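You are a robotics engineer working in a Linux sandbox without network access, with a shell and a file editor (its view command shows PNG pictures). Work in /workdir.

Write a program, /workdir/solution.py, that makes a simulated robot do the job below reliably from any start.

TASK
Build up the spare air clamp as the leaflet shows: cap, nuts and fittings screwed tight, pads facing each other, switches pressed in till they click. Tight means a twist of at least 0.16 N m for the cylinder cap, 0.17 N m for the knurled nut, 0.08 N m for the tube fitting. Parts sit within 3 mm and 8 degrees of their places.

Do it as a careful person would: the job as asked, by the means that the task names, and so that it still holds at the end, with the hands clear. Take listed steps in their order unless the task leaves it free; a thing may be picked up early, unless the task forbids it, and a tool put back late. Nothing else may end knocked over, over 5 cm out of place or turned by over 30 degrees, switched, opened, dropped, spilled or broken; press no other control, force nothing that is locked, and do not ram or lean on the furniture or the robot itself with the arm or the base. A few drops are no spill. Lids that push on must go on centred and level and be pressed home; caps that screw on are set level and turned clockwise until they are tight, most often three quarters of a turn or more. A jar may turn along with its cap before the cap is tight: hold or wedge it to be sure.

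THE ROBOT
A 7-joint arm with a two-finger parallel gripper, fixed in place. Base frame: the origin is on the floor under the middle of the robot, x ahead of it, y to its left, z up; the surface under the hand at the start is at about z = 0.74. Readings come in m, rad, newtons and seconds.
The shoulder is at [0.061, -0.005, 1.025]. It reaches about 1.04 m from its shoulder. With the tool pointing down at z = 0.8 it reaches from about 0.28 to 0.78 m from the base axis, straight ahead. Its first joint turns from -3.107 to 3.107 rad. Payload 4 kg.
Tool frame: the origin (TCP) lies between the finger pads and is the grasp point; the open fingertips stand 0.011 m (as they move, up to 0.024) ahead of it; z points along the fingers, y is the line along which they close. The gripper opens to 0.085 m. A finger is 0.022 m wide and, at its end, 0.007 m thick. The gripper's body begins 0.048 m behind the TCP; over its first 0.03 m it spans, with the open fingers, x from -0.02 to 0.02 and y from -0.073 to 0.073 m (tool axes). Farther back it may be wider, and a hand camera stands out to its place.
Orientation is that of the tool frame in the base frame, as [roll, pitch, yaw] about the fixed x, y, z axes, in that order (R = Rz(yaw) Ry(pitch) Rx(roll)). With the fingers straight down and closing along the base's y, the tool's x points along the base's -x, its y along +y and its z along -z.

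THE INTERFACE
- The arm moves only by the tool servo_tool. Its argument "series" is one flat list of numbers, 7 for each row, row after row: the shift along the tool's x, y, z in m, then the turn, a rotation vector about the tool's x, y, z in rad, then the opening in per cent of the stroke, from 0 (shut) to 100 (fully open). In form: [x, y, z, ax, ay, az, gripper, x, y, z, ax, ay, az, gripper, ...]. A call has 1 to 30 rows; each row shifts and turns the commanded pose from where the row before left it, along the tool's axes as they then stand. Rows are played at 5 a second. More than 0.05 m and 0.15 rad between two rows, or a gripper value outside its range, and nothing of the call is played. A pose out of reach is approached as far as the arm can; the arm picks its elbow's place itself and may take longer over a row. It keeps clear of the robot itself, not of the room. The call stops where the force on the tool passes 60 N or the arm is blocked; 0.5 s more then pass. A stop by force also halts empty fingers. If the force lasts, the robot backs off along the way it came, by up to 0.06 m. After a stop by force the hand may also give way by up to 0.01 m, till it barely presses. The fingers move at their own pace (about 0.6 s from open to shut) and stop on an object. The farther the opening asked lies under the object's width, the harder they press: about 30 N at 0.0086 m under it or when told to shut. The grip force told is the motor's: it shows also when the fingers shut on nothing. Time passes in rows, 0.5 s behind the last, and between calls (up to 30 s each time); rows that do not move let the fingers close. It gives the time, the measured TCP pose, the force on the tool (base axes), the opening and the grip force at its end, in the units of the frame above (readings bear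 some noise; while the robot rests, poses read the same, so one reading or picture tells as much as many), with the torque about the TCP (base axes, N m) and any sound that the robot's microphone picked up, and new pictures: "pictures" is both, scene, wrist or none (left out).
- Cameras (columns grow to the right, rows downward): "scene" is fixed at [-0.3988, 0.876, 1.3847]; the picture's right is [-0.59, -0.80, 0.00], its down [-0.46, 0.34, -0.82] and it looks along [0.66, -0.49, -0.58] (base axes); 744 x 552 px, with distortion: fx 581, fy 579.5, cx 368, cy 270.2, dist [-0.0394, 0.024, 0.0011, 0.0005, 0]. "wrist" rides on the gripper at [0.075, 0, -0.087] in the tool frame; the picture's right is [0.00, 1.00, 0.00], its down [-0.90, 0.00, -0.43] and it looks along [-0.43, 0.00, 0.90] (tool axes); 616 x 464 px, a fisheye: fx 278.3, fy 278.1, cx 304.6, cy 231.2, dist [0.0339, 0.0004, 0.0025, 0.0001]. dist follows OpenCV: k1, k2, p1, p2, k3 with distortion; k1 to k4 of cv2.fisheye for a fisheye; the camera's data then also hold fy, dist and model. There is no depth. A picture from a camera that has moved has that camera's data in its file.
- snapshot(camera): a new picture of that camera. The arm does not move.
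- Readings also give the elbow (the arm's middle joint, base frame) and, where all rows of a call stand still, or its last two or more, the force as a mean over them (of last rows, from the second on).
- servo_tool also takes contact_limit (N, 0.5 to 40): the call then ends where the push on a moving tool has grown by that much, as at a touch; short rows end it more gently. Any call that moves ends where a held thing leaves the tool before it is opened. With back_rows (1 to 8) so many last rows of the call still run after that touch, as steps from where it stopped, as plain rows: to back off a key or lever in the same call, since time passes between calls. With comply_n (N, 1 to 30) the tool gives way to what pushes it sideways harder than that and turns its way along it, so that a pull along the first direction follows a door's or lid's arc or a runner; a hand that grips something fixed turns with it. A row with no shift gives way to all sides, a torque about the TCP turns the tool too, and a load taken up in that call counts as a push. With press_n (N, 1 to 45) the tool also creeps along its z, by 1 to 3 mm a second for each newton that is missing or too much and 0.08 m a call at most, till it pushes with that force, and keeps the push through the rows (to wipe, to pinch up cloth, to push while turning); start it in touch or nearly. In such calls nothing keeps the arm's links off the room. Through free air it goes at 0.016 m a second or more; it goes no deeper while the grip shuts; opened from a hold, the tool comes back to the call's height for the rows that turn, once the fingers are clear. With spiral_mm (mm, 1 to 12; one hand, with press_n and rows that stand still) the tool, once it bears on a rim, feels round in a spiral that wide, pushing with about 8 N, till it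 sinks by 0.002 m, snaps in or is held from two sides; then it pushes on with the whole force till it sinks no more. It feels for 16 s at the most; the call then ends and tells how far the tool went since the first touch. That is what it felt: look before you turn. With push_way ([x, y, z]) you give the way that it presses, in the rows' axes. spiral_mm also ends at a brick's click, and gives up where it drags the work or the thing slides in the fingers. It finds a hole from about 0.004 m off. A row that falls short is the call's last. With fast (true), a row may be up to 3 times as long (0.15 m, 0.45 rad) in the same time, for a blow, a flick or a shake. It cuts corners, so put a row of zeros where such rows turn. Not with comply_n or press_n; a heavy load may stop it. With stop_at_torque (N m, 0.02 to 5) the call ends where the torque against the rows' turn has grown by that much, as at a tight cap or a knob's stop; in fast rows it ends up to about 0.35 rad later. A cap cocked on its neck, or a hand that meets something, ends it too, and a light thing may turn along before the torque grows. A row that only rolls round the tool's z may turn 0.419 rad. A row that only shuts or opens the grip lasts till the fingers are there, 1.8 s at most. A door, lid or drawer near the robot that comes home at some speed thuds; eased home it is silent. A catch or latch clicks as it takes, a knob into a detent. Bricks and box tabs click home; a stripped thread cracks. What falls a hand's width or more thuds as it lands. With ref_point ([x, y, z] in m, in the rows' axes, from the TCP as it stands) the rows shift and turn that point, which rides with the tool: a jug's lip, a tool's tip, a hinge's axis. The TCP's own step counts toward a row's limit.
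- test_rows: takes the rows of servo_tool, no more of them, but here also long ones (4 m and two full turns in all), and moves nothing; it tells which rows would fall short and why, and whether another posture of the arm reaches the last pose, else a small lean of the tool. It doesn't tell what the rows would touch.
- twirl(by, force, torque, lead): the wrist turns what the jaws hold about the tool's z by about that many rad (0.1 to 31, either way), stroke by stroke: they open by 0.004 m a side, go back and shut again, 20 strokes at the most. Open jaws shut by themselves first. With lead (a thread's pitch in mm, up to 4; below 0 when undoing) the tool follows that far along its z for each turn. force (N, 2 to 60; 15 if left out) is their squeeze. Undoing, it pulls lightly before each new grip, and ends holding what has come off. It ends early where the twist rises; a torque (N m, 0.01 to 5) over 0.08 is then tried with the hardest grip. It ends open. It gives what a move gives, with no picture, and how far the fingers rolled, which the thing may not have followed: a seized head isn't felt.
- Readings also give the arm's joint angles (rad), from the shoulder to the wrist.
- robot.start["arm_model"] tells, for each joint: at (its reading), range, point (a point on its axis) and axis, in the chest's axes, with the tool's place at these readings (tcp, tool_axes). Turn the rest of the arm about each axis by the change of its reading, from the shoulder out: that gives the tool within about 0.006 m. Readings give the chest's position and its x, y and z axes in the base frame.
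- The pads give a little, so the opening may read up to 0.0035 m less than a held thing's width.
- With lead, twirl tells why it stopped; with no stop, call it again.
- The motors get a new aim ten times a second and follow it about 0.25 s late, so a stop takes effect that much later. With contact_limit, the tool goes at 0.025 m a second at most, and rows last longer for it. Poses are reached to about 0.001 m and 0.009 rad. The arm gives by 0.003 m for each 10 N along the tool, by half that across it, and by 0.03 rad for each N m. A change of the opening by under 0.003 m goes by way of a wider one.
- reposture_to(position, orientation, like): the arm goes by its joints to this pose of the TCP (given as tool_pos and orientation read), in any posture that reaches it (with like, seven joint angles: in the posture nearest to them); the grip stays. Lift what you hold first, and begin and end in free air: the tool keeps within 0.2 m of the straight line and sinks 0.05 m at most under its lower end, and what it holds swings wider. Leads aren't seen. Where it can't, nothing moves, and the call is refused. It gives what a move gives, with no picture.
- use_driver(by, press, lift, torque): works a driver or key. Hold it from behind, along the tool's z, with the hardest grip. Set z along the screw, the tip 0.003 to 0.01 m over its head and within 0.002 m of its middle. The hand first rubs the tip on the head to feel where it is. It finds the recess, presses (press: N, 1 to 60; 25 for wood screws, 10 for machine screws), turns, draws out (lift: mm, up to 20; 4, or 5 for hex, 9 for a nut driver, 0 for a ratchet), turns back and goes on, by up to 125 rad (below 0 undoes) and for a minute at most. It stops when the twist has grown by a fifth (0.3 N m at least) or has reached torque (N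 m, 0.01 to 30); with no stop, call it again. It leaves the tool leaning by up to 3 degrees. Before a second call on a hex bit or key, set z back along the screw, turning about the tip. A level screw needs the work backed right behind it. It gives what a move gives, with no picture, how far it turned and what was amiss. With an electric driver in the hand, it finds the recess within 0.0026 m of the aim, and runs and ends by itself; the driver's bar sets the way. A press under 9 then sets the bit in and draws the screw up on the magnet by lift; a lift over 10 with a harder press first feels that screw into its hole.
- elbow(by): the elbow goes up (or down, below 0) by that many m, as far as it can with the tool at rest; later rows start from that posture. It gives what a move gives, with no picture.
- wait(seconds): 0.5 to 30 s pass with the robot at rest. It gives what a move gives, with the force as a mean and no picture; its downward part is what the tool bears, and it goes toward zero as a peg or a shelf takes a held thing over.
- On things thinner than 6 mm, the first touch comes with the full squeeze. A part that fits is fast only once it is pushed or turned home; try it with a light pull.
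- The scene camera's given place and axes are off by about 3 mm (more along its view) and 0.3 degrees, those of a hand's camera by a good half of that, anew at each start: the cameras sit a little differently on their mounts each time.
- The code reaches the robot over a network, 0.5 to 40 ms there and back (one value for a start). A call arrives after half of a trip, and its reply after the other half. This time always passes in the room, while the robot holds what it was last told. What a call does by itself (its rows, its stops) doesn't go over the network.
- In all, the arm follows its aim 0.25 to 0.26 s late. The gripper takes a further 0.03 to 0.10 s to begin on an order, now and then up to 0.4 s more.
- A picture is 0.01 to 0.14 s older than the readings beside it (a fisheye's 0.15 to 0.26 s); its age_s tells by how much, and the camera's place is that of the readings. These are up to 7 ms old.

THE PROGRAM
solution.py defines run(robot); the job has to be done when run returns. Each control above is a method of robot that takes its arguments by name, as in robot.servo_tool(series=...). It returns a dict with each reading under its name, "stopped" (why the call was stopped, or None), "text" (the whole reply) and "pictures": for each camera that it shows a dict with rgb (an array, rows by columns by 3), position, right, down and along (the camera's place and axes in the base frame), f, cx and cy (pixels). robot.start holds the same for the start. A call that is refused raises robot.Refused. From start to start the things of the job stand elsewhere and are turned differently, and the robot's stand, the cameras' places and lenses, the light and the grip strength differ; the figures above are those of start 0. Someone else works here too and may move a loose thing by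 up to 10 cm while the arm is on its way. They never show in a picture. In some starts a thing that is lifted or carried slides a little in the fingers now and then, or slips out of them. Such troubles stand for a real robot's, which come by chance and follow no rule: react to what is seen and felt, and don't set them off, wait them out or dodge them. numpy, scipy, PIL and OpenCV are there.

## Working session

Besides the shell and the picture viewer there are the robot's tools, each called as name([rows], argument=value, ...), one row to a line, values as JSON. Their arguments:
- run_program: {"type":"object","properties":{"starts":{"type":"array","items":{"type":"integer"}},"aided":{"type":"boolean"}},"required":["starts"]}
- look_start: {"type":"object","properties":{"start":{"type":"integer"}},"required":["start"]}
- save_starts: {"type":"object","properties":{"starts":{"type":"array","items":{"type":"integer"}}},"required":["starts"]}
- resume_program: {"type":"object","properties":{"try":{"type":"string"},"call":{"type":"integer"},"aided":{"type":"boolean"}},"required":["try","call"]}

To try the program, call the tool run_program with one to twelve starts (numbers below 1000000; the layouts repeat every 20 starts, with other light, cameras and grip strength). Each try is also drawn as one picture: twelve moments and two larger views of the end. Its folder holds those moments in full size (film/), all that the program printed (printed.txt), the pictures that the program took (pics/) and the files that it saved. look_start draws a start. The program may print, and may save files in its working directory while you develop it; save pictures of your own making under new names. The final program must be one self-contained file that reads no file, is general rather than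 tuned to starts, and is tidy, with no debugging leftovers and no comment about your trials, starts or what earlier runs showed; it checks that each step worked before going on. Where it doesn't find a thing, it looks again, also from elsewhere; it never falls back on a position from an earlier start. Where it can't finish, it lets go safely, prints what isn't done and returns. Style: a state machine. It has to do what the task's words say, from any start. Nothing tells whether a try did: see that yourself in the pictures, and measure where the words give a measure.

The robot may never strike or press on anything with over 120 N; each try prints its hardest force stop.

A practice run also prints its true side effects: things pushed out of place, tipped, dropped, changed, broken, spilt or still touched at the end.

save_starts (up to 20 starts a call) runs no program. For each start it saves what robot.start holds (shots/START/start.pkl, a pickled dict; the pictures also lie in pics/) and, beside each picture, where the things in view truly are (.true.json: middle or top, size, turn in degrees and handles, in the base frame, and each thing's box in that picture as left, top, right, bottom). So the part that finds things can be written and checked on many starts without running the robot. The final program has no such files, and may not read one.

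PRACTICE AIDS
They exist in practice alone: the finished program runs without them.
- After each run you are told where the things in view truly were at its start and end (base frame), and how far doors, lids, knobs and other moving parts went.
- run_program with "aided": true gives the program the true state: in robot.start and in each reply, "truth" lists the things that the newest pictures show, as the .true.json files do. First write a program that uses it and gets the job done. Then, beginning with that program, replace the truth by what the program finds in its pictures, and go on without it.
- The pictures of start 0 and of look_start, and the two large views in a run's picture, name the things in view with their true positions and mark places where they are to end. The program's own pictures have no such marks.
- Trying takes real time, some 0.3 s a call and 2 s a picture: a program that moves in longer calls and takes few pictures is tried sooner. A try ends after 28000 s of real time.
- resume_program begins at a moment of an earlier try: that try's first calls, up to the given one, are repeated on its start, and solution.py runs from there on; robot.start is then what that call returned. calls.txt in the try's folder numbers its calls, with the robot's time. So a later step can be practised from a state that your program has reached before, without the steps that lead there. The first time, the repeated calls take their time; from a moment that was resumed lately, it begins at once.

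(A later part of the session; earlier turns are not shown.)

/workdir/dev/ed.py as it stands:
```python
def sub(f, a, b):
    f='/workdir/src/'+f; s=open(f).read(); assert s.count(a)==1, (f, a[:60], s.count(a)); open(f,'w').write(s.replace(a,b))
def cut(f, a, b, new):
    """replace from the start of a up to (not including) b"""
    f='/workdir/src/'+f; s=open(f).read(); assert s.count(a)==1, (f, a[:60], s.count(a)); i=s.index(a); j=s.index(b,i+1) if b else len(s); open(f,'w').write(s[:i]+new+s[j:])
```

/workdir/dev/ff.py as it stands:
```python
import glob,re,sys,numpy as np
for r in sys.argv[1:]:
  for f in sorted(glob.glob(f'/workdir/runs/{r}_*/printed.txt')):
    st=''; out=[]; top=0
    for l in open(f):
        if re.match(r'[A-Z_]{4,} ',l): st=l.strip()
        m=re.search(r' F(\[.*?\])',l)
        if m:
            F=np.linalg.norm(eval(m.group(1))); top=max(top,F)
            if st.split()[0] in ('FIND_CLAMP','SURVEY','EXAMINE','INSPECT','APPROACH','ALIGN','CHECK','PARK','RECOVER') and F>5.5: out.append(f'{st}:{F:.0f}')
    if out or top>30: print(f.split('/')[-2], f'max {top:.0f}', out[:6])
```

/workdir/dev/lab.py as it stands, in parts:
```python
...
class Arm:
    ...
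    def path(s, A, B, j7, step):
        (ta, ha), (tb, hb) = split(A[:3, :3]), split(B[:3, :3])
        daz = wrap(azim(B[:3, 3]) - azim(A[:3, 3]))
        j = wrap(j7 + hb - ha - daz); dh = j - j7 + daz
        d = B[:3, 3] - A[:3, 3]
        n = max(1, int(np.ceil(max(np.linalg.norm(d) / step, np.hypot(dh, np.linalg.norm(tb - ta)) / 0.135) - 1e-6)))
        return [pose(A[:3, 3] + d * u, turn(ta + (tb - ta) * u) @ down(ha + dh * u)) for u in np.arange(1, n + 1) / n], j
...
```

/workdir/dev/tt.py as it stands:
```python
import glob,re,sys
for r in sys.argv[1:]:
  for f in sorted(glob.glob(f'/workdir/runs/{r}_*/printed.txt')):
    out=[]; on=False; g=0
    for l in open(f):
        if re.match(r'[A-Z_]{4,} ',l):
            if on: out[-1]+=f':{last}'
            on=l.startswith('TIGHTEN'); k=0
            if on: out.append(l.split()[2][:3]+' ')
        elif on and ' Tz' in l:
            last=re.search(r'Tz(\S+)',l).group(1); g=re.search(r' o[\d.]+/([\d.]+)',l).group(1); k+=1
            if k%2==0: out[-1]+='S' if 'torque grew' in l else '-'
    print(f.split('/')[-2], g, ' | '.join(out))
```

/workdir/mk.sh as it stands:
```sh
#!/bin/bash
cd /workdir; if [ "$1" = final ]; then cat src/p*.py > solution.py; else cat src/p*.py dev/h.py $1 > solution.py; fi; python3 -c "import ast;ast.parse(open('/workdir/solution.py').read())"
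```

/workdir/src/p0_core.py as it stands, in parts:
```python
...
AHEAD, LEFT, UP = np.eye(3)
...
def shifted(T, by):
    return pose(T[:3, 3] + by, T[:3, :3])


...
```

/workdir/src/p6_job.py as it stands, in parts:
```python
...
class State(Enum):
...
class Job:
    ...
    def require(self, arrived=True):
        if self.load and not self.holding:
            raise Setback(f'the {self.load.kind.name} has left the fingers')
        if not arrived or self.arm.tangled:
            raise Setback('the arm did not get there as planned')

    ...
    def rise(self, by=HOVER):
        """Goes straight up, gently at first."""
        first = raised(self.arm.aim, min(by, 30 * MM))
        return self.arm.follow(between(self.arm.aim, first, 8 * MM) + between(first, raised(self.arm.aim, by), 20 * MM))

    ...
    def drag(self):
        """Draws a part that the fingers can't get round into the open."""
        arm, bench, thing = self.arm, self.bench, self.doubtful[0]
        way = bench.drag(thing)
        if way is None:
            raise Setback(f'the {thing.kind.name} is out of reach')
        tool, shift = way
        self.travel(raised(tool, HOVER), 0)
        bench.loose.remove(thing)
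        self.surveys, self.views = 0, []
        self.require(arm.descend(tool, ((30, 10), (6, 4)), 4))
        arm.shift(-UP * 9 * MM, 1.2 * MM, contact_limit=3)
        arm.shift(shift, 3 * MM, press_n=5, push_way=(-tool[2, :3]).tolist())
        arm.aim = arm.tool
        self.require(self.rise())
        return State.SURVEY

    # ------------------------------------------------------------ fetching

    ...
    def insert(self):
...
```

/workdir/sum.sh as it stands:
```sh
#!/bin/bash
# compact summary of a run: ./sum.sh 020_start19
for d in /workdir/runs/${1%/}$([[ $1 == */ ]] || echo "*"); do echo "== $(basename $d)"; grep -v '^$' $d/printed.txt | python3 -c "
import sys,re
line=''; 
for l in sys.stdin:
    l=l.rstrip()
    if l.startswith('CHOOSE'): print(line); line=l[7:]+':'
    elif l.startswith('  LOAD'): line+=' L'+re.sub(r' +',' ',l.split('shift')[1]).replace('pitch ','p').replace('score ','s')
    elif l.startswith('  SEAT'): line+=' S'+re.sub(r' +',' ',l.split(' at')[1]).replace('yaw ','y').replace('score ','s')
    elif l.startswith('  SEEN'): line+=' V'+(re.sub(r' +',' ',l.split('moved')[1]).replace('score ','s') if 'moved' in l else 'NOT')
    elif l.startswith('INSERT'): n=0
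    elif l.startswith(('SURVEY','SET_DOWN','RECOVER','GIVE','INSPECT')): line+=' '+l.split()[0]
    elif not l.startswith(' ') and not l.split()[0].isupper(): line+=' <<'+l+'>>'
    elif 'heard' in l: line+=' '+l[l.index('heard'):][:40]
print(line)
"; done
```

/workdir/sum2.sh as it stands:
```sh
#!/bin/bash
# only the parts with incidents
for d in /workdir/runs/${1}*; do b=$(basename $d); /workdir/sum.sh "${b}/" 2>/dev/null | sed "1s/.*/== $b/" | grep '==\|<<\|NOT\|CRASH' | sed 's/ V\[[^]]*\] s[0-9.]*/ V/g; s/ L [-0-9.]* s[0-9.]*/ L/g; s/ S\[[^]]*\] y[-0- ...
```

```bash
cd /workdir && python3 - <<'E'
import sys; sys.path.insert(0,'dev')
from ed import *
sub('p6_job.py','''        arm.aim = arm.tool
        self.require(self.rise())
        return State.SURVEY
''','''        self.require(self.rise())
        arm.aim = shifted(arm.aim, UP * (arm.tool - arm.aim)[2, 3])
        return State.SURVEY
''')
E
rm -rf keep/src_c; cp -r src keep/src_c; ./mk.sh
```

```text
(no output)
```

run_program(starts=[66,71,68,73,92,93])

```text
start 66: the program ran to its end; ended at 1119 s after 538 calls; force stops 0; side effects: none; picture: runs/038_start66/film.png
truly, at the start (base frame, m): brass piston middle [0.341, 0.335, 0.765], turned 153.0 degrees; piston spring middle [0.553, 0.42, 0.747], turned 172.0 degrees; clamp jaw middle [0.264, 0.355, 0.767], turned 44.0 degrees; grip pad middle [0.448, 0.455, 0.759], turned 153.0 degrees; clamp jaw middle [0.351, 0.467, 0.767], turned -81.0 degrees; grip pad middle [0.701, 0.215, 0.759], turned 103.0 degrees; cylinder cap middle [0.462, 0.686, 0.747], turned 173.0 degrees; knurled nut middle [0.562, 0.046, 0.747], turned 111.0 degrees; tube fitting middle [0.241, 0.485, 0.755], turned 77.0 degrees; reed switch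 middle [0.441, 0.153, 0.759], turned -45.0 degrees; knurled nut middle [0.615, 0.348, 0.747], turned 165.0 degrees; tube fitting middle [0.546, 0.171, 0.748], turned 9.0 degrees; reed switch middle [0.469, 0.125, 0.759], turned -45.0 degrees
truly, at the end (base frame, m): brass piston middle [0.489, 0.33, 0.791], turned 146.0 degrees; clamp jaw middle [0.446, 0.374, 0.815], turned 136.0 degrees; grip pad middle [0.515, 0.306, 0.829], turned -45.0 degrees; clamp jaw middle [0.533, 0.287, 0.815], turned -45.0 degrees; grip pad middle [0.466, 0.355, 0.829], turned 136.0 degrees; cylinder cap middle [0.49, 0.33, 0.795], turned 19.0 degrees; knurled nut middle [0.545, 0.275, 0.803], turned 35.0 degrees; tube fitting middle [0.469, 0.264, 0.778], turned 48.0 degrees; reed switch middle [0.504, 0.371, 0.783], turned -46.0 degrees; knurled nut middle [0.435, 0.385, 0.803], turned 64.0 degrees; tube fitting middle [0.424, 0.309, 0.778], turned 34.0 degrees; reed switch middle [0.531, 0.344, 0.783], turned -45.0 degrees; leaflet middle [0.67, 0.497, 0.873], turned -44.0 degrees; red plug middle [0.756, 0.047, 0.746], turned -45.0 degrees

start 71: the program ran to its end; ended at 1200 s after 582 calls; force stops 0; side effects: none; picture: runs/038_start71/film.png
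truly, at the start (base frame, m): brass piston middle [0.063, 0.419, 0.765], turned 136.0 degrees; piston spring middle [0.35, 0.357, 0.747], turned 178.0 degrees; clamp jaw middle [0.364, 0.534, 0.767], turned -137.0 degrees; grip pad middle [0.336, 0.18, 0.759], turned 33.0 degrees; clamp jaw middle [0.083, 0.665, 0.767], turned -169.0 degrees; grip pad middle [0.468, 0.406, 0.759], turned 132.0 degrees; cylinder cap middle [0.186, 0.715, 0.747], turned -146.0 degrees; knurled nut middle [0.425, 0.288, 0.747], turned 73.0 degrees; tube fitting middle [0.269, 0.618, 0.755], turned 170.0 degrees; reed switch middle [0.228, 0.295, 0.759], turned -45.0 degrees; knurled nut middle [0.304, 0.297, 0.747], turned -23.0 degrees; tube fitting middle [0.19, 0.57, 0.755], turned 25.0 degrees; reed switch middle [0.257, 0.267, 0.759], turned -45.0 degrees; red plug middle [0.544, 0.189, 0.746], turned -45.0 degrees; leaflet middle [0.49, 0.616, 0.873], turned -43.0 degrees; red lead middle [0.484, 0.097, 0.743]
truly, at the end (base frame, m): brass piston middle [0.278, 0.472, 0.791], turned 111.0 degrees; clamp jaw middle [0.322, 0.428, 0.815], turned -48.0 degrees; grip pad middle [0.254, 0.496, 0.829], turned 135.0 degrees; clamp jaw middle [0.234, 0.516, 0.815], turned 135.0 degrees; grip pad middle [0.303, 0.448, 0.829], turned -48.0 degrees; cylinder cap middle [0.278, 0.472, 0.795], turned -157.0 degrees; knurled nut middle [0.223, 0.527, 0.803], turned 138.0 degrees; tube fitting middle [0.211, 0.45, 0.778], turned 142.0 degrees; reed switch middle [0.319, 0.486, 0.783], turned -45.0 degrees; knurled nut middle [0.333, 0.416, 0.803], turned -151.0 degrees; tube fitting middle [0.257, 0.405, 0.778], turned -66.0 degrees; reed switch middle [0.292, 0.513, 0.783], turned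 -44.0 degrees; leaflet middle [0.49, 0.616, 0.873], turned -43.0 degrees; red plug middle [0.544, 0.189, 0.746], turned -45.0 degrees

start 68: the program ran to its end; ended at 1025 s after 489 calls; force stops 0; side effects: none; picture: runs/038_start68/film.png
truly, at the start (base frame, m): brass piston middle [0.611, 0.458, 0.765], turned -55.0 degrees; piston spring middle [0.222, 0.353, 0.747], turned -52.0 degrees; clamp jaw middle [0.407, 0.508, 0.767], turned 1.0 degrees; grip pad middle [0.671, 0.048, 0.759], turned 53.0 degrees; clamp jaw middle [0.324, 0.445, 0.767], turned -16.0 degrees; grip pad middle [0.64, 0.374, 0.759], turned -130.0 degrees; cylinder cap middle [0.492, 0.673, 0.747], turned -123.0 degrees; knurled nut middle [0.404, 0.299, 0.747], turned -176.0 degrees; tube fitting middle [0.701, 0.271, 0.755], turned -8.0 degrees; reed switch middle [0.511, 0.153, 0.759], turned -45.0 degrees; knurled nut middle [0.528, 0.074, 0.747], turned 28.0 degrees; tube fitting middle [0.75, 0.321, 0.755], turned 140.0 degrees; reed switch middle [0.54, 0.125, 0.759], turned -45.0 degrees; contact bridge middle [0.139, 0.575, 0.755], turned -45.0 degrees; contact bridge middle [0.168, 0.603, 0.755], turned -45.0 degrees; contact bridge middle [0.196, 0.631, 0.755], turned -45.0 degrees
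truly, at the end (base frame, m): brass piston middle [0.561, 0.33, 0.791], turned -66.0 degrees; clamp jaw middle [0.517, 0.374, 0.815], turned 136.0 degrees; grip pad middle [0.536, 0.355, 0.829], turned 136.0 degrees; clamp jaw middle [0.604, 0.287, 0.815], turned -48.0 degrees; grip pad middle [0.586, 0.307, 0.829], turned -49.0 degrees; cylinder cap middle [0.561, 0.33, 0.795], turned -134.0 degrees; knurled nut middle [0.506, 0.385, 0.803], turned 61.0 degrees; tube fitting middle [0.494, 0.309, 0.778], turned 23.0 degrees; reed switch middle [0.575, 0.371, 0.783], turned -45.0 degrees; knurled nut middle [0.616, 0.275, 0.803], turned -88.0 degrees; tube fitting middle [0.54, 0.264, 0.778], turned 153.0 degrees; reed switch middle [0.602, 0.344, 0.783], turned -45.0 degrees; leaflet middle [0.748, 0.519, 0.873], turned -45.0 degrees; red plug middle [0.827, 0.047, 0.746], turned -45.0 degrees

start 73: the program ran to its end; ended at 1101 s after 533 calls; force stops 0; side effects: none; picture: runs/038_start73/film.png
truly, at the start (base frame, m): brass piston middle [0.155, 0.497, 0.765], turned 70.0 degrees; piston spring middle [0.344, 0.629, 0.747], turned 176.0 degrees; clamp jaw middle [-0.029, 0.586, 0.767], turned -58.0 degrees; grip pad middle [0.388, 0.442, 0.759], turned -61.0 degrees; clamp jaw middle [0.064, 0.529, 0.767], turned -74.0 degrees; grip pad middle [0.305, 0.665, 0.759], turned 120.0 degrees; cylinder cap middle [0.21, 0.676, 0.747], turned 16.0 degrees; knurled nut middle [0.435, 0.51, 0.747], turned 175.0 degrees; tube fitting middle [0.356, 0.421, 0.748], turned -135.0 degrees; reed switch middle [0.228, 0.366, 0.759], turned -45.0 degrees; knurled nut middle [0.407, 0.402, 0.747], turned 115.0 degrees; tube fitting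 middle [0.242, 0.289, 0.755], turned -67.0 degrees; reed switch middle [0.257, 0.337, 0.759], turned -45.0 degrees; red plug middle [0.544, 0.259, 0.746], turned -45.0 degrees; red lead middle [0.484, 0.168, 0.743]; red plug middle [0.575, 0.228, 0.746], turned -45.0 degrees
truly, at the end (base frame, m): brass piston middle [0.278, 0.543, 0.791], turned 61.0 degrees; clamp jaw middle [0.322, 0.498, 0.815], turned -48.0 degrees; grip pad middle [0.303, 0.519, 0.829], turned -48.0 degrees; clamp jaw middle [0.234, 0.586, 0.815], turned 133.0 degrees; grip pad middle [0.253, 0.566, 0.829], turned 133.0 degrees; cylinder cap middle [0.278, 0.542, 0.795], turned -22.0 degrees; knurled nut middle [0.223, 0.598, 0.803], turned -140.0 degrees; tube fitting middle [0.211, 0.521, 0.778], turned 147.0 degrees; reed switch middle [0.319, 0.556, 0.783], turned -45.0 degrees; knurled nut middle [0.333, 0.487, 0.803], turned -76.0 degrees; tube fitting middle [0.257, 0.476, 0.778], turned -84.0 degrees; reed switch middle [0.292, 0.583, 0.783], turned -45.0 degrees; leaflet middle [0.451, 0.735, 0.873], turned -46.0 degrees; red plug middle [0.544, 0.259, 0.746], turned -45.0 degrees

start 92: the program ran to its end; ended at 990 s after 476 calls; force stops 0; side effects: none; picture: runs/038_start92/film.png
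truly, at the start (base frame, m): brass piston middle [0.129, 0.779, 0.765], turned 36.0 degrees; piston spring middle [0.407, 0.396, 0.747], turned -162.0 degrees; clamp jaw middle [0.046, 0.7, 0.767], turned 125.0 degrees; grip pad middle [0.025, 0.554, 0.759], turned -3.0 degrees; clamp jaw middle [0.118, 0.668, 0.767], turned -152.0 degrees; grip pad middle [0.228, 0.714, 0.759], turned -76.0 degrees; cylinder cap middle [0.288, 0.652, 0.747], turned 137.0 degrees; knurled nut middle [0.365, 0.449, 0.747], turned 57.0 degrees; tube fitting middle [0.418, 0.336, 0.755], turned 44.0 degrees; reed switch middle [0.193, 0.401, 0.759], turned -45.0 degrees; knurled nut middle [0.376, 0.303, 0.747], turned 136.0 degrees; tube fitting middle [0.066, 0.616, 0.755], turned 117.0 degrees; reed switch middle [0.221, 0.373, 0.759], turned -45.0 degrees
truly, at the end (base frame, m): brass piston middle [0.243, 0.578, 0.791], turned -27.0 degrees; clamp jaw middle [0.199, 0.621, 0.815], turned 134.0 degrees; grip pad middle [0.219, 0.602, 0.829], turned 134.0 degrees; clamp jaw middle [0.286, 0.534, 0.815], turned -44.0 degrees; grip pad middle [0.266, 0.553, 0.829], turned -44.0 degrees; cylinder cap middle [0.243, 0.578, 0.795], turned 164.0 degrees; knurled nut middle [0.298, 0.523, 0.803], turned -78.0 degrees; tube fitting middle [0.221, 0.511, 0.778], turned 41.0 degrees; reed switch middle [0.284, 0.592, 0.783], turned -45.0 degrees; knurled nut middle [0.187, 0.633, 0.803], turned -165.0 degrees; tube fitting middle [0.176, 0.556, 0.778], turned 73.0 degrees; reed switch middle [0.257, 0.619, 0.783], turned -47.0 degrees; leaflet middle [0.429, 0.724, 0.873], turned -49.0 degrees; red plug middle [0.508, 0.295, 0.746], turned -45.0 degrees

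start 93: the program ran to its end; ended at 1089 s after 541 calls; force stops 0; side effects: none; picture: runs/038_start93/film.png
truly, at the start (base frame, m): brass piston middle [0.155, 0.497, 0.765], turned 70.0 degrees; piston spring middle [0.344, 0.629, 0.747], turned 176.0 degrees; clamp jaw middle [-0.029, 0.586, 0.767], turned -58.0 degrees; grip pad middle [0.388, 0.442, 0.759], turned -61.0 degrees; clamp jaw middle [0.064, 0.529, 0.767], turned -74.0 degrees; grip pad middle [0.305, 0.665, 0.759], turned 120.0 degrees; cylinder cap middle [0.21, 0.676, 0.747], turned 16.0 degrees; knurled nut middle [0.435, 0.51, 0.747], turned 175.0 degrees; tube fitting middle [0.356, 0.421, 0.748], turned -135.0 degrees; reed switch middle [0.228, 0.366, 0.759], turned -45.0 degrees; knurled nut middle [0.407, 0.402, 0.747], turned 115.0 degrees; tube fitting middle [0.242, 0.289, 0.755], turned -67.0 degrees; reed switch middle [0.257, 0.337, 0.759], turned -45.0 degrees; red lead middle [0.484, 0.168, 0.743]; red plug middle [0.544, 0.259, 0.746], turned -45.0 degrees; red plug middle [0.575, 0.228, 0.746], turned -45.0 degrees
truly, at the end (base frame, m): brass piston middle [0.278, 0.542, 0.791], turned 77.0 degrees; clamp jaw middle [0.322, 0.498, 0.815], turned -48.0 degrees; grip pad middle [0.304, 0.519, 0.829], turned -48.0 degrees; clamp jaw middle [0.234, 0.586, 0.815], turned 135.0 degrees; grip pad middle [0.254, 0.567, 0.829], turned 136.0 degrees; cylinder cap middle [0.278, 0.542, 0.795], turned -21.0 degrees; knurled nut middle [0.223, 0.598, 0.803], turned -141.0 degrees; tube fitting middle [0.211, 0.521, 0.778], turned 150.0 degrees; reed switch middle [0.319, 0.556, 0.783], turned -46.0 degrees; knurled nut middle [0.333, 0.487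, 0.803], turned -85.0 degrees; tube fitting middle [0.257, 0.476, 0.778], turned -84.0 degrees; reed switch middle [0.292, 0.583, 0.783], turned -44.0 degrees; leaflet middle [0.451, 0.735, 0.873], turned -46.0 degrees; red plug middle [0.544, 0.259, 0.746], turned -45.0 degrees
```

```bash
cd /workdir; ./sum2.sh 038 500 | grep -v "is built up"; grep -oh "heard: [a-z,]*" runs/038_*/printed.txt | sort | uniq -c; grep -n "^PRESS" runs/038_*/printed.txt; python3 dev/ff.py 038; python3 dev/tt.py 038
```

```text
== 038_start66
== 038_start68
== 038_start71
grip pad t656: V heard: thud | stopped in row 11: the hel <<align: the grip pad has left the fingers>> R SV
== 038_start73
== 038_start92
== 038_start93
piston t31: V <<align: the piston has left the fingers>> R SV
      2 heard: pop
     14 heard: snap
      1 heard: thud
runs/038_start68/printed.txt:589:PRESS reed switch t1011
runs/038_start71/printed.txt:652:PRESS reed switch t1152
038_start66 21.0 cap -SS:0.3 | nut ------S----S:0.12 | nut -----SS:0.1 | fit --SS:0.18 | fit ---SS:0.07
038_start68 20.5 cap SS:0.28 | nut ---S----S:0.08 | nut -------SS:0.12 | fit --SS:0.08 | fit --SS:0.13
038_start71 20.7 cap -SS:0.2 | nut ----SS:0.21 | nut --S--S:0.01 | fit --SS:0.12 | fit --SS:0.07
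038_start73 22.8 cap -SS:0.33 | nut ------S-S:0.03 | nut --------SS:-0.03 | fit --SS:0.11 | fit ----SS:0.12
038_start92 39.9 cap -SS:0.57 | nut -SS:0.11 | nut -SS:0.01 | fit -SS:0.23 | fit -SS:0.11
038_start93 40.8 cap SS:0.47 | nut -SS:0.02 | nut -S-S:0.19 | fit SS:0.21 | fit SS:0.18
```

```bash
cd /workdir; ls; ls src; wc -l src/*; cat mk.sh; grep -n "deeper" -r src
```

```text
dev
keep
mk.sh
pics
runs
shots
show.sh
solution.py
src
start0
sum.sh
sum2.sh
sum3.sh
v
p0_core.py
p1_things.py
p2_view.py
p3_find.py
p4_arm.py
p5_bench.py
p6_job.py
   217 src/p0_core.py
   197 src/p1_things.py
   228 src/p2_view.py
   408 src/p3_find.py
   209 src/p4_arm.py
   331 src/p5_bench.py
   471 src/p6_job.py
  2061 total
#!/bin/bash
cd /workdir; if [ "$1" = final ]; then cat src/p*.py > solution.py; else cat src/p*.py dev/h.py $1 > solution.py; fi; python3 -c "import ast;ast.parse(open('/workdir/solution.py').read())"
src/p6_job.py:107:        """Opens a little, aiming no deeper than push, and rises."""
src/p6_job.py:151:        return tool_for(self.seat.at(height - kind.thread.deeper, yaw), kind.grips[0])
src/p1_things.py:55:    """lead is in mm a turn and tight in N m. For a firmer hold the fingers reach so many mm deeper to turn the part."""
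src/p1_things.py:59:    deeper: float = 0
```

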